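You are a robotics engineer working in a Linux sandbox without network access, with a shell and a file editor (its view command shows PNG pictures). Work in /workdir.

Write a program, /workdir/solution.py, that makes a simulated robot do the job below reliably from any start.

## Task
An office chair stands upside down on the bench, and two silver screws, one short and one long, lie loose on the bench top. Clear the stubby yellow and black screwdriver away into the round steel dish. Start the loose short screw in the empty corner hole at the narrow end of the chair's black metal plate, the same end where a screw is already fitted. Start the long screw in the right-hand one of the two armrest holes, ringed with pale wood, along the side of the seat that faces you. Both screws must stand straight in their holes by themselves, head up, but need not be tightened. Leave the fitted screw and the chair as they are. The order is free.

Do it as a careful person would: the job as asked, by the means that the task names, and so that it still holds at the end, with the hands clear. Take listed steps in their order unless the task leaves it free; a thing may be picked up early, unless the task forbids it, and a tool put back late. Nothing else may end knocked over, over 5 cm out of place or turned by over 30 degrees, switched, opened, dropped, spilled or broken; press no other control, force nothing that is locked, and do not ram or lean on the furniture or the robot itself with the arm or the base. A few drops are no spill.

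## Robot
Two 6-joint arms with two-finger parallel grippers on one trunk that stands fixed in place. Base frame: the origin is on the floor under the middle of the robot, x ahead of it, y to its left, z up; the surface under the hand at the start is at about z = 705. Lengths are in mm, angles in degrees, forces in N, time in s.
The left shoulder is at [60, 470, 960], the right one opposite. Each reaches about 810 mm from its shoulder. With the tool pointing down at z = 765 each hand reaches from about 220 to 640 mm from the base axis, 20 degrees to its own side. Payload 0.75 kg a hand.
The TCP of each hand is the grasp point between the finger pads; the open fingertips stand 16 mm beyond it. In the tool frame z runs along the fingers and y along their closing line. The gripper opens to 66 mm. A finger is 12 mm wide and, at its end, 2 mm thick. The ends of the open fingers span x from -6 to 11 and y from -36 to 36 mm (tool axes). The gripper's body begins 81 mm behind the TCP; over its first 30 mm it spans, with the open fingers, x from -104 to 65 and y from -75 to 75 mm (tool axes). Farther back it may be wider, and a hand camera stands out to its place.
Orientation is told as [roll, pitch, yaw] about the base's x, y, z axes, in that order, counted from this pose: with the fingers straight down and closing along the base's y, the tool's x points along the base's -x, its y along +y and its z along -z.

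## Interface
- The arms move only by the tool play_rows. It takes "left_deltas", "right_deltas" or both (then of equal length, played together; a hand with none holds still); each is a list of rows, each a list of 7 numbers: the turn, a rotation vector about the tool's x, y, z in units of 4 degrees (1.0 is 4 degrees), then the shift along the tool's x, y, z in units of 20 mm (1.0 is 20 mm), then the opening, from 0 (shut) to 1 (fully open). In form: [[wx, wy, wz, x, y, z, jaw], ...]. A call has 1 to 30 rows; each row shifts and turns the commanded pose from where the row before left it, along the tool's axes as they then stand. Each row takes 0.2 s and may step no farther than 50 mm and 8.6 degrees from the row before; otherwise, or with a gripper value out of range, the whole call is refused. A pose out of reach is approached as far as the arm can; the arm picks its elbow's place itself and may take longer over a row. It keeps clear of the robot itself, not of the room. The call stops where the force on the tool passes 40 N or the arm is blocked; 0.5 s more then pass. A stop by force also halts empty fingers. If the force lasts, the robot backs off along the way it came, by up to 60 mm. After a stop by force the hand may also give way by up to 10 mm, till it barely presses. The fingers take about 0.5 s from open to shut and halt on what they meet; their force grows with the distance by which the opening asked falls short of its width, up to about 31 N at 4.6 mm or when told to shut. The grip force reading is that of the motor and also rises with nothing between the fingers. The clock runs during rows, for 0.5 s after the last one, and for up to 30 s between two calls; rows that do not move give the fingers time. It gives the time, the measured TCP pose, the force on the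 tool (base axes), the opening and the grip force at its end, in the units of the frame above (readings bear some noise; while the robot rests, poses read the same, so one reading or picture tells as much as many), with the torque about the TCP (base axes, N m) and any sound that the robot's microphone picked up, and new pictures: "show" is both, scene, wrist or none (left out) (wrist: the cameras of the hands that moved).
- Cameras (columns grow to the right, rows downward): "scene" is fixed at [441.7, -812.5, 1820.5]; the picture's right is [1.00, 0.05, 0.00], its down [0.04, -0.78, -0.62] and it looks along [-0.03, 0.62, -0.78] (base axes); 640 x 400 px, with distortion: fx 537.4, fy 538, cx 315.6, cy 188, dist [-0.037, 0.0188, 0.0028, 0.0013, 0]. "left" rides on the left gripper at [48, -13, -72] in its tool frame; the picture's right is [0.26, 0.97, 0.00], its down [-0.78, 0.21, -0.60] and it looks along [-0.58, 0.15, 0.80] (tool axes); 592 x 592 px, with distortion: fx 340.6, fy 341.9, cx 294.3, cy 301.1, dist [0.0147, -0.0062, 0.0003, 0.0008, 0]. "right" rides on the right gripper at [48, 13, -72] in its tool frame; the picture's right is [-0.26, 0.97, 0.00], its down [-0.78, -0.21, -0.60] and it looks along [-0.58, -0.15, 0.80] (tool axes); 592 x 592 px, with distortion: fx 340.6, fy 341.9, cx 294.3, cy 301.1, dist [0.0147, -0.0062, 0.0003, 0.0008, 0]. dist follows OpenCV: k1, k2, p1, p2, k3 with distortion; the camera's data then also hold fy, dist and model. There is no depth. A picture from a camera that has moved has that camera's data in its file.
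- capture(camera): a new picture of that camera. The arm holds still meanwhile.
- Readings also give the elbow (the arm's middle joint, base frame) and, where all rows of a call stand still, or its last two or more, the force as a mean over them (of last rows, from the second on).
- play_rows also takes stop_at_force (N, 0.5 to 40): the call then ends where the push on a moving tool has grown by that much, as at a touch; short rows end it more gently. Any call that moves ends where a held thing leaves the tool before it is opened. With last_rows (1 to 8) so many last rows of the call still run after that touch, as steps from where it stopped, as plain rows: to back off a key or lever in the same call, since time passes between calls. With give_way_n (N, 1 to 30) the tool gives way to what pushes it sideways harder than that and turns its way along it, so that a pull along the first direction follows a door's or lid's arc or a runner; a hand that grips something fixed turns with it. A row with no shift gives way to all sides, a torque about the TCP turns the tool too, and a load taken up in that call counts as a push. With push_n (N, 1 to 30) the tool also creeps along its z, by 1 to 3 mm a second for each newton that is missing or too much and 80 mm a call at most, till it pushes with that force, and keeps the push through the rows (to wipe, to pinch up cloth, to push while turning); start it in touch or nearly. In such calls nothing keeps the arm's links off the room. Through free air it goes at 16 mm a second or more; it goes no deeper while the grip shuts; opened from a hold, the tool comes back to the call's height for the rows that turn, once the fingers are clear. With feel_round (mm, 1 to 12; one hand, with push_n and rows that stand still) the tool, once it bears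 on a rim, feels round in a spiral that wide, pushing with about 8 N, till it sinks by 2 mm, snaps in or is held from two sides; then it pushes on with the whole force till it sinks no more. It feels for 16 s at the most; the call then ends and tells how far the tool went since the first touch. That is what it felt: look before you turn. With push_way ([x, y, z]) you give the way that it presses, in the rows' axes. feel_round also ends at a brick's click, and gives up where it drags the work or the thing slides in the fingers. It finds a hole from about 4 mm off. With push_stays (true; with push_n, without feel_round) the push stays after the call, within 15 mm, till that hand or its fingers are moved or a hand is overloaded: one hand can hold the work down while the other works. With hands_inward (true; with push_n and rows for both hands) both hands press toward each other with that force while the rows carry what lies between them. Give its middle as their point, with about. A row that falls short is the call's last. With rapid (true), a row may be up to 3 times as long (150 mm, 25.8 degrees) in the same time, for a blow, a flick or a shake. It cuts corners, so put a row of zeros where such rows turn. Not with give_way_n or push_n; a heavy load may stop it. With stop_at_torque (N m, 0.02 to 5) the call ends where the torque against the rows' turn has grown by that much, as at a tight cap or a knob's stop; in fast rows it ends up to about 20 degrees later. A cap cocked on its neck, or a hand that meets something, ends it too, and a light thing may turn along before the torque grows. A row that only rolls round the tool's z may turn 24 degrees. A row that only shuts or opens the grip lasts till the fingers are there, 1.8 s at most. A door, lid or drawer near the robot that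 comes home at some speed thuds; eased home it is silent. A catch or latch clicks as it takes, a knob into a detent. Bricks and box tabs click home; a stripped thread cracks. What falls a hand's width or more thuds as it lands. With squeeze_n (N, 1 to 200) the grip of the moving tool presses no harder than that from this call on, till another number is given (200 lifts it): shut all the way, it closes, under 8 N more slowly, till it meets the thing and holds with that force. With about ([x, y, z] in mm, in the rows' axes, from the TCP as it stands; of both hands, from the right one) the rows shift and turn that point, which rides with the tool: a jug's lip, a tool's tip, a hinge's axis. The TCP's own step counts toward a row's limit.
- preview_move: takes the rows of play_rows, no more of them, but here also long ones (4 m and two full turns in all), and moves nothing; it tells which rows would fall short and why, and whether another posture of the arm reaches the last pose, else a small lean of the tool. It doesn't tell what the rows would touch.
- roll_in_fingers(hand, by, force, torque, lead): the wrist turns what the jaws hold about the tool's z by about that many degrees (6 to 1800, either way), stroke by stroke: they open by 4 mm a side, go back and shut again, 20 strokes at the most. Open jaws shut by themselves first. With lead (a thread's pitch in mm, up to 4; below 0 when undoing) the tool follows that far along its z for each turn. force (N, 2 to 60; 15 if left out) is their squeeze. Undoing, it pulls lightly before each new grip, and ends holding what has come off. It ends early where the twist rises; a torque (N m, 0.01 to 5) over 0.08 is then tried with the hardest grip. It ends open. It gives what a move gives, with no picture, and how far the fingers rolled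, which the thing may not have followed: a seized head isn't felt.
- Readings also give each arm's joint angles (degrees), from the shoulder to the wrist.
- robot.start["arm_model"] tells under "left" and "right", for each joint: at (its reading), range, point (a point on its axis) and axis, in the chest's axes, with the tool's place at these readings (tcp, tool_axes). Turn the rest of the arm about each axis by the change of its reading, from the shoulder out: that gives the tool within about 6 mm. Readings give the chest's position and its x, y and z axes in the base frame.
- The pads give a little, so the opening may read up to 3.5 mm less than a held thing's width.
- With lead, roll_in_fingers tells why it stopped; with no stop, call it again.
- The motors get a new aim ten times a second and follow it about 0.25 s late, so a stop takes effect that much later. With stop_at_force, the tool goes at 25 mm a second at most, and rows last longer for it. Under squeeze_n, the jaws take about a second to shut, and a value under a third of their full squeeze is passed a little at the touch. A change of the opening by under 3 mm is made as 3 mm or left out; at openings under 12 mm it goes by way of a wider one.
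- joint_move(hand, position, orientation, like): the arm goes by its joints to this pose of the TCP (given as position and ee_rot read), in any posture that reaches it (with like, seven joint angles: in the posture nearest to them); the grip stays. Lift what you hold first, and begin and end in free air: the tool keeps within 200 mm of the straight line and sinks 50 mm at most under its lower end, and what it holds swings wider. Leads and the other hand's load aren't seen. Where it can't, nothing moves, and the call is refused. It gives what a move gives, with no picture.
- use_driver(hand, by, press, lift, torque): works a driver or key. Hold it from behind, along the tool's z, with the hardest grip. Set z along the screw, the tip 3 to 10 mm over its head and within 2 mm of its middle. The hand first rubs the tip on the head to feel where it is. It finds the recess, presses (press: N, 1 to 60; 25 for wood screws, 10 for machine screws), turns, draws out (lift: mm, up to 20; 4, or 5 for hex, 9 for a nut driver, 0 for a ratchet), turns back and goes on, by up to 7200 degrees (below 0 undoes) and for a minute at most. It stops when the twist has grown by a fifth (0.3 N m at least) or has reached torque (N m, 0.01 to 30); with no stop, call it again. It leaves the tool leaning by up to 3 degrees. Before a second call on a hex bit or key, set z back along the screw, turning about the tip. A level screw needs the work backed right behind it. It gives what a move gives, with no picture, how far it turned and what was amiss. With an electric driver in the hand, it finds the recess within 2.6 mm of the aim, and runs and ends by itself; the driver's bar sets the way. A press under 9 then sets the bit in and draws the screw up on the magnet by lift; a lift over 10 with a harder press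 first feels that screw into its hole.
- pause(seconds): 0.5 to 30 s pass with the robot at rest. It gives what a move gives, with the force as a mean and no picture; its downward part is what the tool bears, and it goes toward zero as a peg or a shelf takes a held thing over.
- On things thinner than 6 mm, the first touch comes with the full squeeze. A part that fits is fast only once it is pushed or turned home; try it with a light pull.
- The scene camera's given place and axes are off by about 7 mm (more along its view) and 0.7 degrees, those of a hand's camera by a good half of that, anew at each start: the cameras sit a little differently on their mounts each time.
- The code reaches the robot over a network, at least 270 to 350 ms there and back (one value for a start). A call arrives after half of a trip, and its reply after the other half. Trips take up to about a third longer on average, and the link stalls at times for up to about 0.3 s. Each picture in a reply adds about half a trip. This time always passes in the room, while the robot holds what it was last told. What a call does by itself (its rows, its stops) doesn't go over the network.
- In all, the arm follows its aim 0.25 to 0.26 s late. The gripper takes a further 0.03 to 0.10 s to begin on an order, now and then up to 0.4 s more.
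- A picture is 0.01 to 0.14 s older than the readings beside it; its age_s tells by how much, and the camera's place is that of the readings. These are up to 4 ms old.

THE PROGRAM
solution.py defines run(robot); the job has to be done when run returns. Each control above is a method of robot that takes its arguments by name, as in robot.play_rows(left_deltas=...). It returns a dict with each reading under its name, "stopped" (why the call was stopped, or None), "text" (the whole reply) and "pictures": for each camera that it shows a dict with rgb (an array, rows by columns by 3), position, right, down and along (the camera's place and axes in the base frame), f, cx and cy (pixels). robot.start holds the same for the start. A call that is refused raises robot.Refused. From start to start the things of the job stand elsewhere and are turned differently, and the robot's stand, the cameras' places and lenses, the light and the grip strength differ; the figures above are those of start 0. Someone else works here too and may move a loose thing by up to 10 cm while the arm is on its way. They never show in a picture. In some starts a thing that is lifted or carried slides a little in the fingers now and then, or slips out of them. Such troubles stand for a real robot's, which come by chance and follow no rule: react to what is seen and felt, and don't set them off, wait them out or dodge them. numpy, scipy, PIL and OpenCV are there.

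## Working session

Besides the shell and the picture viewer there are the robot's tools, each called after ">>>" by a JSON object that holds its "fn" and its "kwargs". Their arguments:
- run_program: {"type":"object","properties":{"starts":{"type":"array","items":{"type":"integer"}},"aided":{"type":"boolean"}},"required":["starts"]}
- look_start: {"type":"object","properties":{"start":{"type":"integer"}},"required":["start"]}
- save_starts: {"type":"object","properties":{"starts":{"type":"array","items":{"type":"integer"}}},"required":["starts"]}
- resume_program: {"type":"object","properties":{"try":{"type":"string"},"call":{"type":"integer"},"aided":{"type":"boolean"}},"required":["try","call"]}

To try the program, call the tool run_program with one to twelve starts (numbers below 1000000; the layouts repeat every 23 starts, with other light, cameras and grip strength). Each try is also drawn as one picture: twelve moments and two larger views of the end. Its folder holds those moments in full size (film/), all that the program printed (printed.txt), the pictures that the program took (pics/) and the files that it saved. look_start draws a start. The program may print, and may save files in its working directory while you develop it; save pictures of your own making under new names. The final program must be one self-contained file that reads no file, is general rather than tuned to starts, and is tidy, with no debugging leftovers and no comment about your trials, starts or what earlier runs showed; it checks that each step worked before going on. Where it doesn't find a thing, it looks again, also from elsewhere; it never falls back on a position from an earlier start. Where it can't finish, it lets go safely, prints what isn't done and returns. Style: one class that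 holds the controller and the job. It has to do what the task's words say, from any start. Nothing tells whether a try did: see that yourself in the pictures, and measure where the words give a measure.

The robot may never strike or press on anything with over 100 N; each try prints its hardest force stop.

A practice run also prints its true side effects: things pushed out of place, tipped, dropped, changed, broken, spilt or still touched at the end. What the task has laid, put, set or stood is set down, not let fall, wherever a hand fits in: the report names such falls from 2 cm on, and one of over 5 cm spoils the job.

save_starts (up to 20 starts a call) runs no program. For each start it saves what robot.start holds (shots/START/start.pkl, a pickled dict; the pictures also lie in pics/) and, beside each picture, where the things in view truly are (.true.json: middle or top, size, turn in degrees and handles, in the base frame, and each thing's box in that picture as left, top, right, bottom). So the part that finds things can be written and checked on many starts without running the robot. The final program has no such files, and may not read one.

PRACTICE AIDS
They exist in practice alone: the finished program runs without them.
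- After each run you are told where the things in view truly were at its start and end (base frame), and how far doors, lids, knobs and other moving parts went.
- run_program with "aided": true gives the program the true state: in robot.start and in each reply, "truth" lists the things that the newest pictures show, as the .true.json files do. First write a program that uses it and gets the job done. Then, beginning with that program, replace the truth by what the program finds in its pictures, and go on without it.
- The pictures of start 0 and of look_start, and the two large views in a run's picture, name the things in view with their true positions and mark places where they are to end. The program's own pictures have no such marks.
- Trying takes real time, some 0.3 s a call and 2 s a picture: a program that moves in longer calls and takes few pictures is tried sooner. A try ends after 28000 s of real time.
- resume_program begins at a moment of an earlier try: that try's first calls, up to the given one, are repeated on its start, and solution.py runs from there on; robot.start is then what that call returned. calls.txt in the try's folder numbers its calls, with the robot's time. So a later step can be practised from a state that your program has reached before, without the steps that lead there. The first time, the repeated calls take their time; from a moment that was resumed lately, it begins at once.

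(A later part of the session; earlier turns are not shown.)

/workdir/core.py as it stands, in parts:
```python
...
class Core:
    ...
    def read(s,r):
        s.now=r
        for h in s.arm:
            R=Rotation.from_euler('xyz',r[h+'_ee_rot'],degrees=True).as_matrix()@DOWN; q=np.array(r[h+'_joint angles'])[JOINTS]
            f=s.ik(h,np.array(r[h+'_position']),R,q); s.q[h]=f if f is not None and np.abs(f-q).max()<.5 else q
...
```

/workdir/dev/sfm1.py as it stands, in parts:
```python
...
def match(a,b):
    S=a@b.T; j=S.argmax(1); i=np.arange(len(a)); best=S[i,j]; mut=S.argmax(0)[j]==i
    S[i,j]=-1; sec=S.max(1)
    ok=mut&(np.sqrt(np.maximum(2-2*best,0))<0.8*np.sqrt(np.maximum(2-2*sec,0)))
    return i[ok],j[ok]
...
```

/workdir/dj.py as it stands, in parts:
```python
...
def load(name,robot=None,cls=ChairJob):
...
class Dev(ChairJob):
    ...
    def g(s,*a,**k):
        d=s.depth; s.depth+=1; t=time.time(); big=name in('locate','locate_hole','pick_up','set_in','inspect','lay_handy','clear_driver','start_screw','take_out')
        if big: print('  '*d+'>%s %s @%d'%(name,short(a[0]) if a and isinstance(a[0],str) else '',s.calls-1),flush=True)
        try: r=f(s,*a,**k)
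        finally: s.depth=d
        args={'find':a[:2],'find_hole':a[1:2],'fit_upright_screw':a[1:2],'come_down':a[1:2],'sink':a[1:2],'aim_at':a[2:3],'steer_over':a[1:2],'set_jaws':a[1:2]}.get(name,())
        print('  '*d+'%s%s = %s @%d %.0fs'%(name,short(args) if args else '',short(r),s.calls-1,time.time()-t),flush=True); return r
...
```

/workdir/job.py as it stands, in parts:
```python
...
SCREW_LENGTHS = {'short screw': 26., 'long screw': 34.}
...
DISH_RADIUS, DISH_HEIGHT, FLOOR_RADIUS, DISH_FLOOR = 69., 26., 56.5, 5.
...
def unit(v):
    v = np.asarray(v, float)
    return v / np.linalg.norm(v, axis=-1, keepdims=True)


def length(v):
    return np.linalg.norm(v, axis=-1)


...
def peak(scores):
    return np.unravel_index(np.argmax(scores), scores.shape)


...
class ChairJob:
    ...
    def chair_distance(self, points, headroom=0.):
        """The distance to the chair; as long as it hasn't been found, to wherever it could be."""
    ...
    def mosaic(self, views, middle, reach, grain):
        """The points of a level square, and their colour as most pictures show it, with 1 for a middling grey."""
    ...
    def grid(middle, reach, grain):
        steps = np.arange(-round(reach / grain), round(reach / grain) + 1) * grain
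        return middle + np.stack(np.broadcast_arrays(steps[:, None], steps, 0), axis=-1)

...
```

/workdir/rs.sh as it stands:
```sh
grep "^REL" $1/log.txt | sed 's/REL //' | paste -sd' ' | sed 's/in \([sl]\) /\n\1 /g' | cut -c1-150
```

View /workdir/v.png

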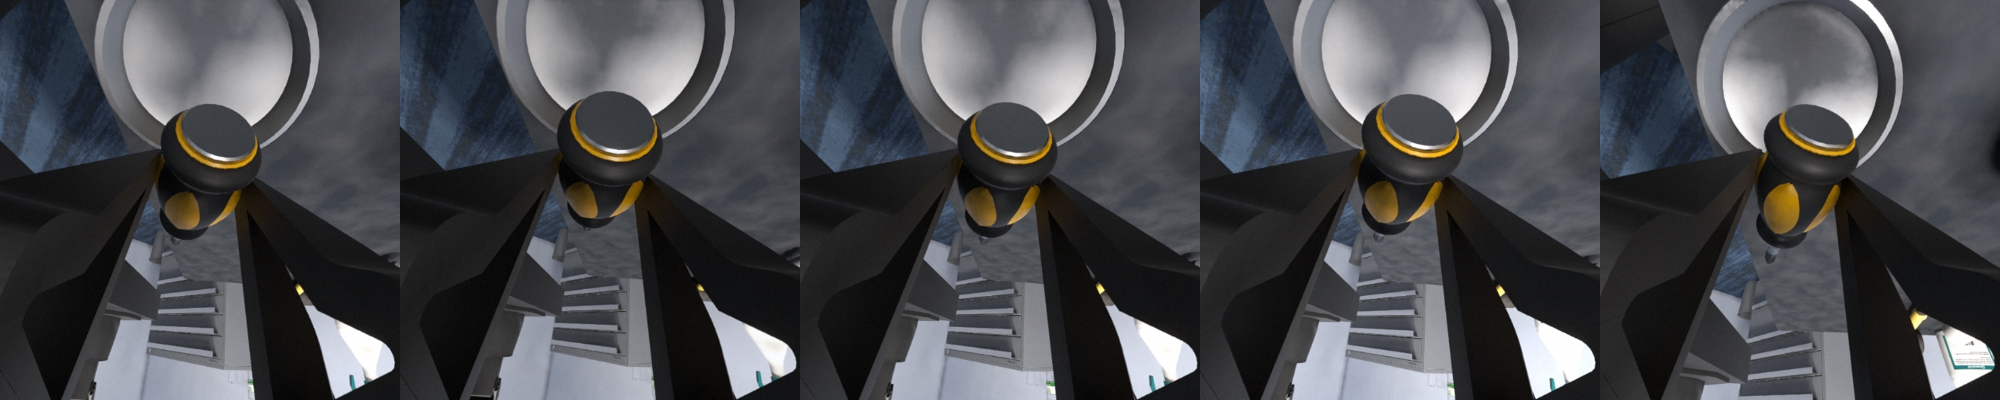

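```bash
cd /workdir; cat > t97.py <<'E'
import re,glob
from dj import *
def scoremap(self,views):
        distances = self.grid(np.zeros(3), DISH_RADIUS + 10, 2.)[..., :2]
        outward, distances = unit(distances + 1e-6), length(distances)
        scores = []
        for height, edges in (DISH_HEIGHT, ((DISH_RADIUS - 7, 1), (DISH_RADIUS - 1, -1))), (DISH_FLOOR, ((FLOOR_RADIUS, -1),)):
            points, colour = self.mosaic(views, np.array([380, 0, self.bench + height]), 480, 2.)
            slopes = np.stack(np.gradient(np.log(colour.mean(2))), axis=-1)
            slopes *= (ndimage.minimum_filter((colour != 1).any(2), 3) / (length(slopes) + .06))[..., None]
            ring = sum(sign * np.exp(-((distances - radius) / 3) ** 2) for radius, sign in edges)
            scores.append(sum(cv2.filter2D(slopes[..., k], -1, ring * outward[..., k]) for k in (0, 1)) / np.abs(ring).sum())
        score = np.sqrt(np.prod(np.maximum(scores, 0), axis=0)) * (self.chair_distance(points) > DISH_RADIUS / 2)
        return points,score,scores
for r in sorted(glob.glob('runs/06[03]_*')+glob.glob('runs/05[59]_*')):
    try: L=open(r+'/log.txt').read().split('\n')
    except: continue
    calls=[int(re.search(r'@(\d+)',b).group(1)) for a,b in zip(L,L[1:]) if a.strip().startswith('carry = True') and b.strip().startswith('find_dish')]
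    if not calls: continue
    j=load(r+'/state.pkl')
    for n,v in enumerate(list.__iter__(j.all)):
        if v.call in calls[:2]:
            pts,s,ss=scoremap(j,[j.all[n]]); t=[t['centre'] for t in v.truth or [] if 'dish' in t['name']]
            c=np.array(t[0]) if t else j.last_seen['dish']; near=length((pts-c)[...,:2])<18
            k=peak(s*near); print(r,v.call,'near %.2f (%.2f %.2f) off %s far %.2f'%(s[k],ss[0][k],ss[1][k],(pts[k]-c)[:2],(s*~near).max()))
E
python3 t97.py
```

```text
Traceback (most recent call last):
  File "/workdir/t97.py", line 22, in <module>
    if v.call in calls[:2]:
       ^^^^^^
AttributeError: 'types.SimpleNamespace' object has no attribute 'call'
```

```bash
cd /workdir; sed -i 's/if v.call in calls\[:2\]/if getattr(v,"call",-1) in calls[:2]/; s/runs\/05\[59\]_\*/runs\/0[56][5-9012]_*/' t97.py; python3 t97.py
```

```text
runs/059_start1 75 near 0.28 (0.22 0.36) off [-4.  2.] far 0.08
runs/059_start13 72 near 0.25 (0.22 0.29) off [0. 3.] far 0.09
runs/059_start6 70 near 0.24 (0.22 0.26) off [4. 2.] far 0.11
runs/059_start7 68 near 0.19 (0.15 0.24) off [4. 0.] far 0.07
runs/060_start1 77 near 0.26 (0.19 0.35) off [-6.  2.] far 0.07
runs/060_start1 77 near 0.26 (0.19 0.35) off [-6.  2.] far 0.07
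runs/060_start13 75 near 0.24 (0.21 0.27) off [2. 1.] far 0.08
runs/060_start13 75 near 0.24 (0.21 0.27) off [2. 1.] far 0.08
runs/060_start17 97 near 0.14 (0.13 0.16) off [1. 5.] far 0.08
runs/060_start17 168 near 0.25 (0.26 0.25) off [-1.  1.] far 0.08
runs/060_start17 97 near 0.14 (0.13 0.16) off [1. 5.] far 0.08
runs/060_start17 168 near 0.25 (0.26 0.25) off [-1.  1.] far 0.08
runs/060_start5 71 near 0.21 (0.16 0.27) off [ 3. -4.] far 0.09
runs/060_start5 71 near 0.21 (0.16 0.27) off [ 3. -4.] far 0.09
runs/061_start1 75 near 0.29 (0.23 0.37) off [-4.  2.] far 0.07
runs/061_start14 70 near 0.16 (0.17 0.14) off [6. 1.] far 0.08
runs/061_start17 105 near 0.15 (0.13 0.17) off [1. 5.] far 0.07
runs/061_start17 179 near 0.17 (0.14 0.21) off [-1.  3.] far 0.08
runs/061_start5 76 near 0.23 (0.17 0.32) off [ 3. -2.] far 0.07
runs/062_start1 71 near 0.26 (0.34 0.19) off [-2.  0.] far 0.07
runs/062_start17 136 near 0.29 (0.26 0.32) off [-1. -1.] far 0.10
runs/062_start2 76 near 0.22 (0.22 0.23) off [-1.  1.] far 0.10
runs/062_start5 72 near 0.21 (0.14 0.30) off [ 3. -4.] far 0.08
runs/063_start69 73 near 0.26 (0.30 0.22) off [ 2. -1.] far 0.08
runs/063_start73 87 near 0.12 (0.10 0.15) off [-1.  7.] far 0.09
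runs/063_start73 165 near 0.14 (0.12 0.16) off [-1.  7.] far 0.09
runs/063_start77 74 near 0.28 (0.29 0.28) off [-2. -3.] far 0.10
runs/063_start79 68 near 0.24 (0.31 0.19) off [6. 4.] far 0.09
runs/063_start80 72 near 0.18 (0.17 0.19) off [ 5. -3.] far 0.09
runs/063_start81 77 near 0.28 (0.30 0.25) off [ 3. -1.] far 0.08
runs/063_start90 82 near 0.18 (0.29 0.12) off [7. 0.] far 0.08
```

```bash
cd /workdir; awk '/set_in = True @1709/{f=1} f{print}' runs/063_start79/log.txt | cut -c1-220 | head -60; awk '/set_in = True @253/{f=1} f{print} /@29[0-9]/{exit}' runs/063_start90/log.txt | cut -c1-260 | head -60
```

```text
  set_in = True @1709 132s
MARK c1709 call 1709
REL in s [0.7,0.4,16.5] t3 z793
REL side [0.8,0.4,16.1] t3 z793
  set_jaws[0] = 11.80 @1714 3s
  set_jaws[0] = 12.00 @1715 2s
  set_jaws[0] = 12.30 @1716 2s
REL back [0.8,0.4,18.1] t2 z795
  set_jaws[0] = 12.30 @1720 3s
  set_jaws[15] = 15.10 @1721 2s
  set_jaws[26] = 26.30 @1722 1s
  set_jaws[66.00] = 66.10 @1725 1s
  >inspect short screw @1725
    sight_head = {way=[0.46,-0.71,-0.53] score=0.27} @1732 0s
    sight_head = {way=[0.87,0.09,-0.48] score=0.35} @1732 0s
    sight_head = {way=[0.46,0.76,-0.46] score=0.29} @1732 0s
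    sight_head = {way=[0.46,-0.71,-0.54] score=0.26} @1732 0s
    sight_head = {way=[0.87,0.09,-0.48] score=0.37} @1732 0s
    sight_head = {way=[0.46,0.76,-0.46] score=0.30} @1732 0s
  inspect = [-0.21,0.21,0.95] @1732 22s
TRUTH [('short screw', [589.0, -18.0, 792.0], 17)]
REL seen [14.5,8.9] t17
  >take_out short screw @1732
    set_jaws[44] = 44.00 @1736 1s
    come_down[[590.8,-7.3,803.5]] = None @1737 1s
    set_jaws[66.00] = 66.10 @1739 1s
  take_out = [None, None] @1739 16s
  >inspect short screw @1739
    sight_head = {way=[0.46,-0.7,-0.54] score=0.31} @1747 0s
    sight_head = {way=[0.88,0.1,-0.47] score=0.33} @1747 0s
    sight_head = {way=[0.46,0.76,-0.46] score=0.26} @1747 0s
    sight_head = {way=[0.46,-0.7,-0.54] score=0.30} @1747 0s
    sight_head = {way=[0.87,0.1,-0.47] score=0.35} @1747 0s
    sight_head = {way=[0.46,0.76,-0.46] score=0.26} @1747 0s
  inspect = [-0.22,0.2,0.95] @1747 20s
TRUTH [('short screw', [589.0, -18.0, 792.0], 17)]
REL seen [14.9,8.4] t17
  >take_out short screw @1747
    set_jaws[44] = 44.00 @1751 1s
    come_down[[590.8,-7.2,803.5]] = None @1752 1s
    set_jaws[66.00] = 66.10 @1754 1s
  take_out = [None, None] @1754 18s
  >inspect short screw @1754
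    sight_head = {way=[0.47,-0.7,-0.54] score=0.31} @1762 0s
    sight_head = {way=[0.87,0.09,-0.48] score=0.31} @1762 0s
    sight_head = {way=[0.46,0.76,-0.46] score=0.33} @1762 0s
    sight_head = {way=[0.47,-0.69,-0.55] score=0.30} @1762 0s
    sight_head = {way=[0.87,0.09,-0.48] score=0.36} @1762 0s
    sight_head = {way=[0.46,0.76,-0.46] score=0.34} @1762 0s
  inspect = [-0.21,0.22,0.95] @1762 21s
TRUTH [('short screw', [589.0, -18.0, 792.0], 17)]
REL seen [14.6,9.6] t17
  >take_out short screw @1762
    set_jaws[44] = 44.00 @1766 1s
      sink[[590.7,-7.2,803.5]] = [592.3,-6.5,803.2] @1784 15s
    come_down[[590.7,-7.2,803.5]] = [592.3,-6.5,803.2] @1784 16s
    set_jaws[0] = 12.30 @1785 5s
    set_jaws[0] = 11.50 @1786 3s
  take_out = [{hand=left place=[590.,-6.9,814.6] cost=2.84 entry=[42.,53.6,51.8,0.1,27.2,-0.1] grip=[2.4,-0.,11.3] berth=18.00}, {name=short screw grip=[3.3,-0.,11.1] measured=False axis=[-0.62,0.,-0.78] tip=[18.3,-0.,29
MARK c1789 call 1789
  set_in = True @253 149s
MARK c253 call 253
REL in s [1.4,1.,18.7] t2 z796
REL side [1.3,1.,18.7] t2 z796
  set_jaws[0] = 11.70 @256 2s
  set_jaws[0] = 12.00 @257 2s
  set_jaws[0] = 12.10 @258 2s
REL back [1.4,0.8,17.7] t2 z795
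  set_jaws[0] = 12.30 @260 3s
  set_jaws[15] = 15.30 @261 3s
  set_jaws[26] = 26.30 @262 1s
  set_jaws[66.00] = 66.00 @265 1s
  >inspect short screw @265
    sight_head = {way=[0.53,-0.67,-0.52] score=0.18} @272 0s
    sight_head = {way=[0.85,0.04,-0.52] score=0.35} @272 0s
    sight_head = {way=[0.55,0.69,-0.47] score=0.24} @272 0s
    sight_head = {way=[0.53,-0.67,-0.51] score=0.18} @272 0s
    sight_head = {way=[0.85,0.04,-0.52] score=0.35} @272 0s
    sight_head = {way=[0.55,0.69,-0.48] score=0.24} @272 0s
  inspect = [0.11,-0.24,0.96] @272 20s
TRUTH [('short screw', [593.0, -23.0, 792.0], 17)]
REL seen [-8.6,-12.6] t17
  >take_out short screw @272
    set_jaws[44] = 44.00 @276 1s
      sink[[600.8,-20.4,804.7]] = [600.6,-20.5,804.2] @282 4s
    come_down[[600.8,-20.4,804.7]] = [600.6,-20.5,804.2] @282 5s
    set_jaws[0] = 12.20 @283 4s
    set_jaws[0] = 11.60 @284 2s
    !!STOP stopped in row 2 (left hand): the force on the tool passed its limit at 40 N (the readings are from after the stop); the commanded pose is now the measured one
  take_out = [{hand=left place=[591.9,-11.6,813.2] cost=3.26 entry=[42.2,55.,49.3,-0.3,28.3,0.5] grip=[2.4,-0.,11.3] berth=18.00}, {name=short screw grip=[2.6,0.,11.8] measured=False axis=[-0.81,-0.,-0.58] tip=[22.1,0.,25.8]}] @287 29s
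MARK c287 call 287
  >set_in  @287
      find_tip = [[597.4,-19.6,803.5], 0.28] @293 0s
```

```bash
cd /workdir; for r in runs/062_* runs/063_*; do echo "$r"; sh rs.sh $r; done 2>&1 | cut -c1-140
```

```text
runs/062_start1

l [1.,-0.1,29.7] t1 z800 side [1.8,0.8,28.4] t1 z798 back [1.1,1.7,25.9] t5 z797 seen [-2.1,12.9] t15 
l [0.2,0.4,29.4] t7 z800 side [1.3,1.1,27.2] t5 z797 back [1.6,0.7,23.8] t3 z797 seen [-6.8,1.3] t7 
l [0.3,-0.1,29.4] t1 z799 side [1.6,1.1,26.5] t1 z797 back [1.2,2.1,22.8] t5 z797 seen [5.,10.5] t12 
l [-0.1,0.,28.4] t2 z798 side [1.1,1.,26.7] t5 z797 back [1.8,2.,25.3] t7 z797 seen [5.9,5.] t7 
s [0.3,-0.2,18.3] t1 z795 side [0.3,0.1,17.] t1 z794 back [1.5,2.4,13.] t2 z793 seen [0.6,4.8] t3 
s [0.4,-0.1,18.6] t6 z796 side [1.2,0.8,17.9] t10 z795 back [0.7,1.,17.1] t11 z794 seen [12.5,13.3] t19 
s [-0.2,0.1,18.4] t5 z795 side [-0.1,0.2,18.1] t5 z795 back [1.4,1.1,15.3] t0 z793 seen [3.,3.] t2 
s [-0.7,-0.3,18.3] t8 z796 side [-0.7,-0.3,18.1] t8 z795 back [1.,0.8,15.2] t2 z793 seen [0.54,1.64] t2
runs/062_start17

l [0.8,1.,29.6] t1 z800 side [0.8,1.,29.5] t1 z799 back [2.4,1.,26.1] t3 z797 seen [6.7,2.6] t7 
l [0.9,0.4,29.3] t1 z798 side [0.7,1.1,28.7] t1 z798 back [1.8,1.5,26.7] t4 z797 seen [7.5,2.8] t7 
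l [1.1,0.9,29.6] t0 z800 side [1.4,1.,28.4] t1 z798 back [1.1,1.6,27.6] t2 z797 seen [12.1,4.] t14 
l [0.6,0.2,29.3] t1 z799 side [1.,1.2,27.1] t3 z797 back [1.7,1.6,26.2] t3 z797 seen [7.4,2.2] t7 
s [0.5,0.1,18.4] t1 z795 side [1.9,0.2,16.8] t5 z794 back [1.1,2.3,15.1] t9 z793 seen [9.8,13.] t17
runs/062_start2

l [0.7,1.3,28.6] t1 z799 side [0.8,1.3,28.5] t1 z799 back [1.2,1.4,26.5] t3 z797 seen [3.3,10.5] t11 
l [-0.2,0.3,29.1] t4 z799 side [-0.2,0.3,28.1] t4 z798 back [1.9,1.7,25.2] t2 z797 seen [-2.,2.3] t2 
l [-0.2,0.3,27.9] t8 z798 side [-1.2,-0.,26.5] t10 z797 back [1.5,1.8,20.6] t8 z797 seen [-11.6,0.6] t12 
l [-1.3,-0.4,29.3] t7 z799 side [-0.,1.4,26.8] t3 z797 back [2.,1.3,23.5] t0 z797 seen [-10.2,6.] t10 
s [0.6,1.,18.6] t1 z796 side [0.7,1.,18.3] t1 z795 back [1.6,1.2,15.9] t3 z793 seen [6.7,7.4] t7
runs/062_start5

l [-0.1,-0.7,29.7] t1 z799 side [1.,0.4,28.5] t1 z798 back [2.1,2.1,26.5] t6 z797 seen [4.1,7.] t5 
l [1.6,1.1,29.2] t1 z799 side [1.9,1.,29.1] t1 z799 back [2.,1.6,28.7] t2 z799 seen [3.,8.7] t4 
l [0.5,0.4,29.3] t4 z799 side [0.9,1.3,28.5] t3 z799 back [1.8,1.5,26.9] t4 z797 seen [-10.2,7.6] t14 
l [0.4,0.8,29.4] t3 z800 side [1.9,1.,27.5] t2 z798 back [1.4,1.5,28.1] t3 z798 seen [3.2,9.7] t5 
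s [-0.2,0.4,17.7] t2 z795 side [0.4,0.6,18.1] t1 z795 back [1.2,1.6,16.2] t2 z793 seen [1.1,3.2] t3 
s [-0.8,0.6,17.4] t2 z794 side [-0.8,0.5,17.3] t2 z794 back [0.8,1.2,13.1] t1 z793 seen [5.1,-12.6] t13
runs/063_start69

s [0.5,0.9,18.7] t1 z796 side [0.5,0.7,18.6] t1 z796 back [0.8,0.7,17.7] t1 z795 seen [4.9,-12.3] t12 
s [-0.,-0.2,18.5] t3 z796 side [0.3,0.6,17.3] t3 z794 back [0.6,0.7,16.4] t2 z793 seen [-7.,1.2] t11 
s [0.7,-0.7,18.5] t8 z796 side [1.9,0.6,16.4] t4 z794 back [1.1,1.1,15.8] t4 z793 seen [-5.6,1.8] t7 
l [0.3,0.1,29.4] t2 z799 side [1.9,0.8,28.1] t2 z798 back [1.7,1.1,25.2] t4 z797 seen [3.8,13.7] t13 
l [0.4,-0.,28.8] t1 z799 side [2.2,0.2,26.9] t3 z797 back [0.7,2.3,24.7] t7 z797 seen [-10.4,16.2] t19 
l [0.4,-0.3,29.4] t6 z799 side [1.2,0.7,26.9] t4 z797 back [0.4,0.9,25.9] t7 z797 seen [-11.2,2.2] t12 
l [0.6,0.4,29.5] t3 z799 side [1.5,0.7,28.6] t1 z798 back [0.7,2.3,26.6] t6 z797 seen [-0.5,6.2] t6 seen [-6.,1.1] t7 seen [-0.8,6.1] t6
runs/063_start73

s [0.8,-0.6,18.6] t1 z795 side [2.3,-0.3,16.9] t3 z794 back [1.2,1.,16.5] t6 z793 seen [12.4,5.3] t14 
s [-0.,0.6,18.4] t4 z795 side [1.3,0.2,15.9] t1 z793 back [1.1,0.8,16.] t3 z793 seen [2.4,4.7] t3 
l [0.6,0.1,28.1] t1 z798 side [2.,1.,27.] t2 z797 back [1.2,2.,25.5] t5 z797 seen [6.6,1.9] t7 seen [1.7,4.9] t3 seen [11.2,10.1] t15 
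l [-0.4,-0.7,29.5] t8 z799 side [1.9,0.5,26.9] t4 z797 back [1.,2.,24.9] t5 z797 seen [-9.9,3.4] t13 
l [1.3,0.6,29.6] t4 z799 side [2.6,1.,27.7] t2 z797
runs/063_start77

s [1.,1.1,18.5] t3 z795 side [1.,1.1,18.4] t3 z795 back [1.,1.1,17.2] t4 z794 seen [1.6,8.9] t9 
s [-0.4,0.2,18.] t1 z795 side [-0.3,0.2,17.8] t1 z795 back [0.6,0.9,16.] t3 z793 seen [2.4,5.1] t4 
l [0.9,0.7,28.7] t2 z799 side [0.8,0.6,26.7] t2 z797 back [1.6,1.6,25.] t1 z797 seen [-3.1,1.7] t2 seen [1.7,5.6] t4 seen [-3.3,1.9] t2
runs/063_start79

s [0.4,0.4,17.8] t3 z795 side [0.4,0.2,17.9] t3 z795 back [0.8,0.5,15.4] t2 z793 seen [-0.94,1.75] t2 
l [-0.4,0.5,29.6] t2 z800 side [-0.4,0.5,29.5] t2 z800 back [1.,1.5,25.6] t5 z797 seen [2.2,13.2] t13 seen [-10.4,1.9] t13 
l [-0.3,-0.3,29.] t6 z799 side [0.7,0.7,28.] t4 z798 back [1.2,1.7,25.5] t5 z797 seen [-10.9,-1.] t13 
l [0.6,0.4,29.3] t4 z800 side [1.8,1.1,28.3] t2 z798 back [1.2,1.7,27.4] t5 z798 seen [12.8,12.5] t18 
l [0.,0.7,29.2] t3 z799 side [0.1,0.7,29.] t3 z799 back [0.9,1.7,27.] t3 z797 seen [-2.,6.3] t5 seen [-6.7,-14.3] t18 
s [0.7,0.,18.4] t1 z795 side [0.7,0.2,16.9] t1 z794 back [0.8,1.2,15.2] t4 z793 seen [12.4,2.6] t11 
s [0.7,0.4,16.5] t3 z793 side [0.8,0.4,16.1] t3 z793 back [0.8,0.4,18.1] t2 z795 seen [14.5,8.9] t17 seen [14.9,8.4] t17 seen [14.6,9.6] t17
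runs/063_start80

s [0.4,0.2,18.7] t3 z796 side [0.4,0.2,18.5] t3 z796 back [0.9,0.7,15.8] t6 z793 seen [6.4,5.2] t7 
s [0.5,0.5,18.1] t4 z795 side [0.6,0.7,17.8] t3 z795 back [1.4,0.9,15.8] t2 z793 seen [7.2,9.7] t11 
s [0.1,0.6,18.3] t5 z795 side [0.1,0.6,18.2] t5 z795 back [0.7,0.7,16.5] t4 z794 seen [-10.1,1.1] t12 
s [0.3,-0.1,18.4] t1 z796 side [0.4,0.2,17.6] t1 z795 back [1.1,1.,15.3] t5 z793 seen [6.7,4.5] t5 
s [-0.2,0.2,17.6] t6 z795 side [-0.2,0.2,17.2] t6 z794 back [0.6,0.9,14.5] t3 z793 seen [0.04,0.7] t3 
l [1.3,1.1,29.3] t2 z799 side [1.3,1.1,29.2] t2 z799 back [1.5,1.1,28.5] t3 z798 seen [6.2,5.4] t7 
l [0.7,0.7,29.4] t5 z800 side [0.7,0.7,29.3] t5 z800 back [0.8,1.1,27.7] t4 z798 seen [-10.8,-1.2] t12 
l [0.8,0.5,29.3] t4 z799 side [1.1,0.9,28.] t2 z798 back [0.9,2.,25.6] t5 z797 seen [-11.3,-3.4] t14
runs/063_start81

l [0.3,0.5,29.6] t1 z799 side [0.5,0.8,28.6] t1 z799 back [0.8,1.3,28.2] t2 z798 seen [1.2,3.4] t3 seen [0.5,3.9] t3
runs/063_start90

s [1.4,1.,18.7] t2 z796 side [1.3,1.,18.7] t2 z796 back [1.4,0.8,17.7] t2 z795 seen [-8.6,-12.6] t17 
s [1.,-0.6,15.6] t4 z793 side [0.8,-0.5,15.5] t3 z793 back [-0.5,3.4,13.6] t11 z793 seen [-0.1,13.1] t14 
s [1.2,0.8,18.2] t1 z795 side [1.3,0.8,18.] t1 z795 back [1.,0.9,18.1] t4 z795 seen [9.2,9.2] t13 
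s [0.8,-0.2,18.6] t5 z796 side [1.1,1.,15.4] t7 z793 back [1.,1.4,15.3] t7 z793 seen [10.9,3.6] t12 
s [0.2,0.4,18.4] t4 z796 side [0.3,0.4,18.3] t4 z795 back [0.4,1.1,17.9] t1 z795 seen [-4.8,-11.4] t14 
s [0.9,0.4,18.5] t1 z796 side [1.5,0.8,17.6] t4 z795 back [1.2,1.,17.3] t5 z795 seen [8.3,6.9] t8 
s [0.4,-0.1,18.4] t10 z795 side [1.3,1.,15.6] t6 z793 back [0.6,1.5,15.2] t5 z793 seen [-8.6,-0.8] t6
```

```bash
cd /workdir; cat > t98.py <<'E'
import re,glob
from dj import *
A=lambda s: np.array([float(x) for x in s.split(',')])
rows=[]
for r in sorted(glob.glob('runs/06[1-3]_*')):
    L=open(r+'/log.txt').read().split('\n'); cur=None
    for l in L:
        l=l.strip()
        m=re.match(r'take_out = \[\{hand=(\w+).*\{name=(\w+) screw grip=\[(.*?)\] measured=False axis=\[(.*?)\] tip=\[(.*?)\]',l)
        if m: cur=dict(kind='out',hand=m[1],name=m[2],grip=A(m[3]),axis=A(m[4]),n=0,prev=seen)
        m=re.match(r'take_screw = \[\{hand=(\w+).*\{name=(\w+) screw grip=\[(.*?)\] measured=False axis=\[(.*?)\] tip=\[(.*?)\]',l)
        if m: cur=dict(kind='new',hand=m[1],name=m[2],grip=A(m[3]),axis=A(m[4]),n=0,prev='')
        m=re.match(r'REL seen (.*)',l)
        if m: seen=m[1]
        m=re.match(r'HOLD \[(.*?)\] \[(.*?)\] true tilt (\d+) c \[(.*?)\]',l)
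        if m and cur and cur['n']==0:
            cur['n']=1; tip=A(m[1]); reach=SCREW_LENGTHS[cur['name']+' screw']-2; eye=np.array([48,-13 if cur['hand']=='left' else 13,-72.])
            s=unit(tip-eye); g=cur['grip']; near=eye+s*((g-eye)@s); t2=near+s*np.sqrt(max(reach**2-length(near-g)**2,0))
            a1=A(m[2]); a2=unit(g-t2); ang=lambda a: np.degrees(np.arctan2(-a[0],-a[2]))
            g1=tip+a1*reach
            print('%-17s %s %s %s axis %.0f  regrip %s old %s  alt-diff %5.1f side %5.1f true %2s c %s prev %s'%(r[5:],cur['kind'],cur['name'][0],cur['hand'][0],ang(a1),np.round(g1[[0,2]],1),g[[0,2]],ang(a2)-ang(a1),np.degrees(a1[1]),m[3],m[4],cur['prev']))
E
python3 t98.py
```

```text
061_start1        new s l axis 47  regrip [ 2.8 11.8] old [ 2.2 11.2]  alt-diff   3.8 side   1.7 true  5 c 12.3,4.8,22. prev 
061_start1        new s l axis 48  regrip [ 2.  11.3] old [ 1.2 10.6]  alt-diff   5.9 side   1.1 true  4 c 12.3,5.5,21.5 prev 
061_start1        new s l axis 48  regrip [ 1.4 10.9] old [ 1.1 10.5]  alt-diff   2.3 side   0.0 true  2 c 11.8,5.7,20.7 prev 
061_start1        out s l axis 46  regrip [ 2.5 11. ] old [ 3.2 11.7]  alt-diff  -4.2 side   0.6 true  3 c 12.4,5.,20.7 prev [2.7,9.1]
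061_start1        out s l axis 47  regrip [ 2.6 12.9] old [ 2.2 12.5]  alt-diff   2.2 side  -0.6 true  3 c 13.4,5.1,21.9 prev [1.6,-6.9]
061_start1        out s l axis 52  regrip [ 1.7 11.1] old [ 2.5 12.1]  alt-diff  -5.7 side  -2.9 true  3 c 12.6,6.1,20.6 prev [-9.6,11.7]
061_start1        new l l axis 50  regrip [ 2.4 11.5] old [ 1.7 10.9]  alt-diff   3.3 side   2.3 true  4 c 15.1,4.1,24.5 prev 
061_start14       new s r axis 47  regrip [ 2.1 11.1] old [ 2.1 11.1]  alt-diff  -0.4 side   0.0 true 29 c 22.3,-1.4,17. prev 
061_start14       new s r axis 47  regrip [ 3.7 12. ] old [ 2.4 11.3]  alt-diff   8.1 side   3.4 true  4 c 21.1,2.3,20.8 prev 
061_start14       out s r axis 43  regrip [0.7 9.4] old [ 3.  12.1]  alt-diff -12.5 side   0.6 true  1 c 17.3,3.,19.1 prev [8.2,2.1]
061_start14       out s r axis 47  regrip [ 3.3 11.7] old [ 2.9 11.4]  alt-diff   2.9 side   0.6 true  1 c 20.7,2.5,20.3 prev [1.6,2.1]
061_start14       out s r axis 43  regrip [ 5.5 13.6] old [ 3.4 11.5]  alt-diff  15.2 side   1.7 true  1 c 22.3,2.7,22. prev [8.3,1.8]
061_start14       out s r axis 46  regrip [ 2.1 11.6] old [ 2.2 11.6]  alt-diff  -0.6 side  -0.6 true  7 c 19.8,2.9,18.9 prev [0.2,8.4]
061_start14       out s r axis 43  regrip [ 3.1 11.2] old [ 3.1 11.7]  alt-diff  -0.8 side   3.4 true  4 c 19.8,3.,21. prev [7.9,1.7]
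061_start14       out s r axis 52  regrip [ 1.4 10. ] old [ 3.  11.3]  alt-diff -10.2 side   1.1 true  2 c 19.1,2.9,16.4 prev [-5.5,-12.4]
061_start14       out s r axis 43  regrip [ 1.5 10.6] old [ 1.6 10.6]  alt-diff  -0.8 side   1.1 true  2 c 18.,2.1,20.1 prev [9.2,1.4]
061_start14       out s r axis 52  regrip [ 3.4 12.7] old [ 1.9 11.2]  alt-diff  15.3 side  -1.7 true  2 c 21.8,3.1,18.7 prev [-7.9,-0.1]
061_start14       out s r axis 43  regrip [ 3.5 11. ] old [ 3.5 11.1]  alt-diff   0.5 side   1.7 true  3 c 19.6,2.4,20. prev [6.4,6.2]
061_start17       new s l axis 48  regrip [ 1.9 11.4] old [ 1.7 10.9]  alt-diff   1.9 side   1.7 true  2 c 10.3,-2.1,18.8 prev 
061_start17       out s l axis 45  regrip [ 3.2 11.5] old [ 3.3 11.4]  alt-diff  -0.7 side  -0.6 true  6 c 10.3,-1.7,19.9 prev [5.1,3.3]
061_start17       out s l axis 51  regrip [ 3.2 11.4] old [ 3.3 11.5]  alt-diff  -0.5 side   0.0 true  1 c 10.8,-1.5,17.9 prev [-8.2,0.3]
061_start17       out s l axis 50  regrip [ 1.4 11.9] old [ 1.2 11.4]  alt-diff   2.4 side   1.1 true  2 c 10.2,-2.4,18.9 prev [-2.6,-13.]
061_start17       new l l axis 50  regrip [ 2.6 10.7] old [ 1.6 10.9]  alt-diff   3.7 side  -6.9 true 11 c 13.8,-0.1,23.7 prev 
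061_start17       new l l axis 49  regrip [ 3.7 11.6] old [ 2.6 11.3]  alt-diff   4.5 side  -3.4 true  5 c 14.8,-0.7,23.9 prev 
061_start17       out l l axis 55  regrip [ 1.1 10.4] old [ 2.9 11.5]  alt-diff  -7.3 side   1.7 true  4 c 13.4,-2.7,21.6 prev [-12.8,-10.7]
061_start17       out l l axis 49  regrip [ 3.4 12.1] old [ 3.1 11.9]  alt-diff   1.2 side  -1.1 true 12 c 12.7,-1.5,24.3 prev [8.7,0.]
061_start5        new s r axis 48  regrip [ 2.2 10.5] old [ 1.  10.3]  alt-diff   6.6 side   9.2 true 15 c 15.8,2.4,16.4 prev 
061_start5        out s r axis 43  regrip [ 2.4 11.2] old [ 3. 12.]  alt-diff  -3.8 side   2.3 true  5 c 15.3,4.6,19.8 prev [9.3,-0.1]
061_start5        out s r axis 54  regrip [ 2.6 11.7] old [ 2.6 12.2]  alt-diff  -0.9 side   5.7 true  9 c 16.6,3.2,17. prev [-11.6,2.2]
061_start5        out s r axis 46  regrip [ 4.5 12.7] old [ 3.1 11.6]  alt-diff   9.2 side   1.1 true  4 c 18.2,4.1,18.7 prev [5.7,-12.7]
061_start5        out s r axis 42  regrip [ 1.6 10.6] old [ 2.7 11.9]  alt-diff  -6.1 side  -1.1 true  3 c 13.7,4.9,18.4 prev [9.6,2.9]
061_start5        new s r axis 48  regrip [ 1.9 10.4] old [ 1.  10.4]  alt-diff   5.9 side   9.2 true 13 c 15.6,2.4,16.3 prev 
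061_start5        out s r axis 45  regrip [ 2.8 11.3] old [ 3.1 11.8]  alt-diff  -2.0 side   4.0 true  7 c 16.3,4.3,16.9 prev [8.8,-11.9]
061_start5        out s r axis 52  regrip [ 2.8 10.3] old [ 3.9 11.1]  alt-diff  -6.1 side   0.0 true  2 c 16.6,4.3,16.5 prev [-7.1,4.2]
061_start5        new l r axis 49  regrip [ 2.3 10.9] old [ 0.9 10.4]  alt-diff   5.4 side   5.2 true  6 c 12.2,3.5,23.4 prev 
061_start5        new l r axis 49  regrip [ 2.  10.7] old [ 0.4 10. ]  alt-diff   6.4 side   4.6 true  6 c 11.9,4.2,23.4 prev 
062_start1        new l l axis 49  regrip [ 2.6 11.8] old [ 0.6 10.3]  alt-diff   9.4 side  -1.1 true  8 c 15.,5.1,23.7 prev 
062_start1        out l l axis 49  regrip [ 2.4 12.1] old [ 3.  12.2]  alt-diff  -2.0 side   4.0 true  9 c 14.,2.5,23.1 prev [-2.1,12.9] t15
062_start1        out l l axis 54  regrip [ 2.5 11.6] old [ 2.4 11.3]  alt-diff   1.0 side   2.3 true  3 c 15.8,3.2,21.2 prev [-6.8,1.3] t7
062_start1        out l l axis 46  regrip [-0.1 10. ] old [ 0.4 10.3]  alt-diff  -2.3 side   1.7 true  4 c 12.5,2.8,20.9 prev [5.,10.5] t12
062_start1        new s l axis 49  regrip [ 3.1 12.3] old [ 2.6 11.4]  alt-diff   4.7 side   5.2 true  7 c 16.2,1.7,18.7 prev 
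062_start1        out s l axis 45  regrip [ 3.  12.7] old [ 2.6 12.2]  alt-diff   2.4 side   2.9 true  8 c 16.1,1.4,18.6 prev [0.6,4.8] t3
062_start1        out s l axis 38  regrip [ 1.2 10. ] old [ 1.6 10.8]  alt-diff  -2.0 side  -2.3 true  5 c 12.6,2.9,19.9 prev [12.5,13.3] t19
062_start1        out s l axis 45  regrip [ 2.5 11.8] old [ 2.9 12.2]  alt-diff  -2.8 side   0.0 true  6 c 14.3,1.7,19.2 prev [3.,3.] t2
062_start17       new l l axis 49  regrip [ 2.7 10.7] old [ 1.9 11. ]  alt-diff   2.6 side  -6.3 true  7 c 14.2,3.7,22.5 prev 
062_start17       out l l axis 46  regrip [ 2.5 11. ] old [ 3.4 11.6]  alt-diff  -3.0 side   1.7 true  4 c 12.8,1.4,22.8 prev [6.7,2.6] t7
062_start17       out l l axis 47  regrip [ 1.8 10.3] old [ 3.2 11.4]  alt-diff  -4.7 side   1.1 true  2 c 12.4,1.7,22.7 prev [7.5,2.8] t7
062_start17       out l l axis 43  regrip [ 4.3 12.7] old [ 3.5 11.4]  alt-diff   4.1 side   3.4 true  5 c 15.1,0.6,24. prev [12.1,4.] t14
062_start17       new s l axis 48  regrip [ 2.6 11.6] old [ 2.3 11.2]  alt-diff   2.5 side   3.4 true  4 c 9.9,0.2,20.7 prev 
062_start17       out s l axis 44  regrip [ 2.  11.1] old [ 2.5 11.5]  alt-diff  -2.3 side   0.6 true  1 c 9.3,0.6,20.2 prev [9.8,13.] t17
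062_start2        new l r axis 49  regrip [ 3.4 12. ] old [ 2.2 11.2]  alt-diff   5.2 side   2.3 true  3 c 13.3,-0.9,22.2 prev 
062_start2        out l r axis 47  regrip [ 3.6 11.9] old [ 3.5 11.4]  alt-diff   0.7 side  -2.3 true  4 c 13.3,0.1,19.6 prev [3.3,10.5] t11
062_start2        out l r axis 49  regrip [ 3.8 11.5] old [ 2.9 11.2]  alt-diff   3.4 side   1.7 true  6 c 13.3,-1.,20.9 prev [-2.,2.3] t2
062_start2        out l r axis 54  regrip [ 3.5 13.2] old [ 2.3 12.2]  alt-diff   6.6 side  -1.1 true  4 c 14.5,-0.2,21.6 prev [-11.6,0.6] t12
062_start2        new s l axis 48  regrip [ 3.1 12.2] old [ 2.6 11.6]  alt-diff   3.9 side   2.9 true  4 c 15.9,0.3,18.3 prev 
062_start2        out s l axis 43  regrip [ 1.8 11.6] old [ 2.7 12.2]  alt-diff  -4.8 side   2.9 true  5 c 14.1,0.9,18.9 prev [6.7,7.4] t7
062_start5        new l r axis 50  regrip [ 3.  11.3] old [ 1.9 11.1]  alt-diff   4.4 side   6.9 true  8 c 12.5,4.1,25.3 prev 
062_start5        out l r axis 47  regrip [ 2.3 12.2] old [ 2.2 12.1]  alt-diff   1.0 side   0.6 true  4 c 11.3,6.1,25.4 prev [4.1,7.] t5
062_start5        out l r axis 49  regrip [ 3.  12.3] old [ 2.6 11.9]  alt-diff   1.7 side   2.3 true  4 c 11.9,5.3,25.4 prev [3.,8.7] t4
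062_start5        out l r axis 55  regrip [ 3.4 12.5] old [ 2.6 12.2]  alt-diff   3.5 side   1.1 true  3 c 15.3,5.4,24.2 prev [-10.2,7.6] t14
062_start5        new s r axis 46  regrip [ 2.3 11. ] old [ 1.  10.3]  alt-diff   8.7 side   4.6 true  5 c 17.3,4.4,17. prev 
062_start5        out s r axis 47  regrip [ 3.3 12. ] old [ 2.9 11.9]  alt-diff   2.7 side   2.3 true  3 c 18.2,5.3,16.9 prev [1.1,3.2] t3
062_start5        out s r axis 47  regrip [ 1.5 10.7] old [ 2.8 12. ]  alt-diff  -7.1 side   0.6 true 15 c 15.6,5.6,18.9 prev [5.1,-12.6] t13
063_start69       new s l axis 48  regrip [ 2.7 12.1] old [ 1.7 10.8]  alt-diff   8.3 side   1.7 true  1 c 14.9,5.3,16.1 prev 
063_start69       out s l axis 45  regrip [ 2.  10.1] old [ 2.7 10.9]  alt-diff  -4.7 side   0.0 true  2 c 14.,6.,14.8 prev [4.9,-12.3] t12
063_start69       out s l axis 50  regrip [ 2.2 12.3] old [ 2.4 12.6]  alt-diff  -1.2 side  -0.6 true  5 c 13.5,6.7,16. prev [-7.,1.2] t11
063_start69       new l r axis 50  regrip [ 3.9 11.8] old [ 2.9 11.8]  alt-diff   3.8 side   6.9 true 12 c 12.2,1.6,23.7 prev 
063_start69       new l r axis 49  regrip [ 3.9 12.2] old [ 2.8 11.7]  alt-diff   4.7 side   4.0 true  5 c 12.1,2.9,23.5 prev 
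063_start69       out l r axis 46  regrip [ 4.1 13.4] old [ 2.7 11.9]  alt-diff   5.6 side  -0.0 true  3 c 11.1,4.,22.2 prev [3.8,13.7] t13
063_start69       out l r axis 54  regrip [ 2.1 11.1] old [ 3.2 11.8]  alt-diff  -5.3 side   0.0 true  5 c 9.7,3.8,21.4 prev [-10.4,16.2] t19
063_start69       out l r axis 55  regrip [ 1.1 10.3] old [ 3.2 11.8]  alt-diff  -8.6 side   0.6 true  3 c 9.8,4.4,20.8 prev [-11.2,2.2] t12
063_start73       new s l axis 47  regrip [ 2.7 11.7] old [ 2.3 11.3]  alt-diff   2.3 side   0.6 true  1 c 4.5,-8.,15.5 prev 
063_start73       out s l axis 42  regrip [ 2.5 12.7] old [ 1.9 11.8]  alt-diff   4.0 side   1.7 true  4 c 3.8,-9.2,14.4 prev [12.4,5.3] t14
063_start73       new l l axis 49  regrip [ 1.4 10.8] old [ 0.9 10.4]  alt-diff   2.2 side  -0.6 true  2 c 6.8,-5.3,18. prev 
063_start73       out l l axis 44  regrip [ 2.7 11.8] old [ 2.3 11.3]  alt-diff   1.4 side  -0.6 true  5 c 7.,-5.3,18.6 prev [11.2,10.1] t15
063_start73       out l l axis 53  regrip [ 2.3 11.7] old [ 2.7 12.2]  alt-diff  -1.9 side  -1.1 true  4 c 7.9,-5.1,18.3 prev [-9.9,3.4] t13
063_start77       new s l axis 47  regrip [ 4.  12.8] old [ 2.7 11.6]  alt-diff   8.8 side   0.6 true  1 c 14.2,2.,14. prev 
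063_start77       out s l axis 44  regrip [ 3.5 11.4] old [ 3.5 11.4]  alt-diff   0.5 side   1.1 true  1 c 14.4,1.1,12.1 prev [1.6,8.9] t9
063_start77       new l l axis 49  regrip [ 4.  12.4] old [ 2.6 11.6]  alt-diff   6.1 side  -4.0 true  5 c 16.6,2.5,16.4 prev 
063_start79       new s l axis 47  regrip [ 2.4 11.4] old [ 2.3 11.3]  alt-diff   1.4 side   0.6 true  1 c 7.9,-8.8,20.4 prev 
063_start79       new l r axis 49  regrip [ 1.3 11.3] old [ 0.4 10.1]  alt-diff   4.6 side  -1.1 true  3 c 20.3,-5.2,18.9 prev 
063_start79       out l r axis 54  regrip [ 3.2 12.3] old [ 2.9 12.2]  alt-diff   1.5 side   1.1 true  5 c 21.8,-6.,19.1 prev [-10.4,1.9] t13
063_start79       out l r axis 55  regrip [ 2.4 10.8] old [ 3.3 11.6]  alt-diff  -3.8 side   0.6 true  4 c 21.1,-6.4,17.8 prev [-10.9,-1.] t13
063_start79       out l r axis 41  regrip [ 2.9 11.5] old [ 3.1 11.6]  alt-diff  -0.8 side  -0.0 true  4 c 19.2,-5.1,22. prev [12.8,12.5] t18
063_start79       out s l axis 54  regrip [ 2.6 11.8] old [ 2.8 12.2]  alt-diff  -1.7 side  -1.7 true  2 c 10.,-9.1,19. prev [-6.7,-14.3] t18
063_start79       new s l axis 48  regrip [ 1.7 11.1] old [ 2.  11.1]  alt-diff  -1.4 side   2.3 true  4 c 7.4,-9.5,19.9 prev 
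063_start79       out s l axis 41  regrip [ 3.  11.8] old [ 3.  11.9]  alt-diff  -0.3 side  -2.9 true  3 c 7.6,-7.8,21.6 prev [12.4,2.6] t11
063_start79       out s l axis 38  regrip [ 2.9 10.6] old [ 3.3 11.1]  alt-diff  -2.4 side   0.0 true  6 c 5.8,-8.9,21.4 prev [14.6,9.6] t17
063_start80       new s l axis 47  regrip [ 4.2 13.4] old [ 1.8 11. ]  alt-diff  27.6 side   1.7 true  2 c 17.9,-5.7,20.6 prev 
063_start80       new s l axis 47  regrip [ 2.5 11.5] old [ 2.1 11.1]  alt-diff   3.6 side   0.6 true  4 c 15.1,-5.8,19. prev 
063_start80       out s l axis 44  regrip [ 3.1 12. ] old [ 3.1 11.9]  alt-diff   0.1 side  -0.6 true  4 c 14.8,-4.9,20.3 prev [6.4,5.2] t7
063_start80       out s l axis 41  regrip [ 2.2 11.1] old [ 2.8 12. ]  alt-diff  -3.8 side  -0.6 true  6 c 13.1,-4.9,21. prev [7.2,9.7] t11
063_start80       out s l axis 51  regrip [ 1.4 11. ] old [ 2.1 11.7]  alt-diff  -4.4 side  -2.9 true  6 c 14.7,-4.6,17.5 prev [-10.1,1.1] t12
063_start80       new s l axis 48  regrip [ 3.9 12.8] old [ 2.2 11.3]  alt-diff  13.9 side   0.0 true  2 c 16.,-5.4,19.2 prev 
063_start80       out s l axis 43  regrip [ 1.9 10.9] old [ 2.9 11.9]  alt-diff  -4.9 side   0.6 true  5 c 13.1,-5.,20.1 prev [6.7,4.5] t5
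063_start80       new l r axis 49  regrip [ 3.2 11.9] old [ 2.1 11.3]  alt-diff   4.6 side   1.1 true  3 c 17.5,5.7,18.7 prev 
063_start80       out l r axis 45  regrip [ 2.9 11.4] old [ 2.9 11.7]  alt-diff  -0.5 side   1.7 true  4 c 16.1,6.2,18.1 prev [6.2,5.4] t7
063_start80       out l r axis 55  regrip [ 1.7 11.8] old [ 2.4 12.3]  alt-diff  -2.8 side  -0.6 true  3 c 16.4,6.7,17. prev [-10.8,-1.2] t12
063_start80       out l r axis 56  regrip [ 1.3 10.8] old [ 2.5 11.8]  alt-diff  -6.4 side   2.9 true  6 c 15.1,5.5,16.6 prev [-11.3,-3.4] t14
063_start81       new s l axis 48  regrip [ 3.7 12. ] old [ 2.6 11.4]  alt-diff   7.4 side  -2.9 true  7 c 10.3,2.2,10.7 prev 
063_start81       new s l axis 47  regrip [ 2.8 12.7] old [ 0.7 10.6]  alt-diff  21.8 side   2.9 true  2 c 9.5,-2.2,13.2 prev 
063_start81       new l r axis 49  regrip [ 3.4 12. ] old [ 2.4 11.6]  alt-diff   3.9 side   2.3 true  3 c 14.3,1.6,19. prev 
063_start90       new s l axis 48  regrip [ 4.3 13.3] old [ 2.6 11.5]  alt-diff  14.8 side   2.3 true  4 c 13.4,-7.1,20.6 prev 
063_start90       out s l axis 54  regrip [-0.9  9.4] old [ 2.6 11.8]  alt-diff -20.8 side   0.6 true  3 c 10.2,-6.4,13.4 prev [-8.6,-12.6] t17
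063_start90       out s l axis 44  regrip [ 3.6 12.6] old [ 3.2 11.8]  alt-diff   3.0 side   2.9 true  5 c 13.2,-7.,18. prev [-0.1,13.1] t14
063_start90       new s r axis 47  regrip [ 1.6 11.3] old [ 1.2 10.4]  alt-diff   3.5 side  -6.9 true  7 c 15.2,0.9,15.7 prev 
063_start90       out s r axis 41  regrip [ 2.9 10.9] old [ 3.4 11.3]  alt-diff  -2.5 side  -0.6 true  3 c 15.3,-0.1,17.2 prev [9.2,9.2] t13
063_start90       out s r axis 42  regrip [ 2.  11.4] old [ 1.7 11.1]  alt-diff   2.4 side   1.1 true  3 c 15.,-0.5,15.7 prev [10.9,3.6] t12
063_start90       out s r axis 52  regrip [ 3.7 11.4] old [ 3.4 11.2]  alt-diff   2.1 side   0.0 true  3 c 17.,-0.8,13.4 prev [-4.8,-11.4] t14
063_start90       out s r axis 42  regrip [ 1.1 11.2] old [ 1.8 12. ]  alt-diff  -3.9 side   1.7 true  7 c 13.7,-0.8,16.6 prev [8.3,6.9] t8
063_start90       out s r axis 51  regrip [-0.3 10.7] old [ 1.  11.6]  alt-diff  -8.6 side  -1.1 true  3 c 13.3,-0.6,14.3 prev [-8.6,-0.8] t6
```

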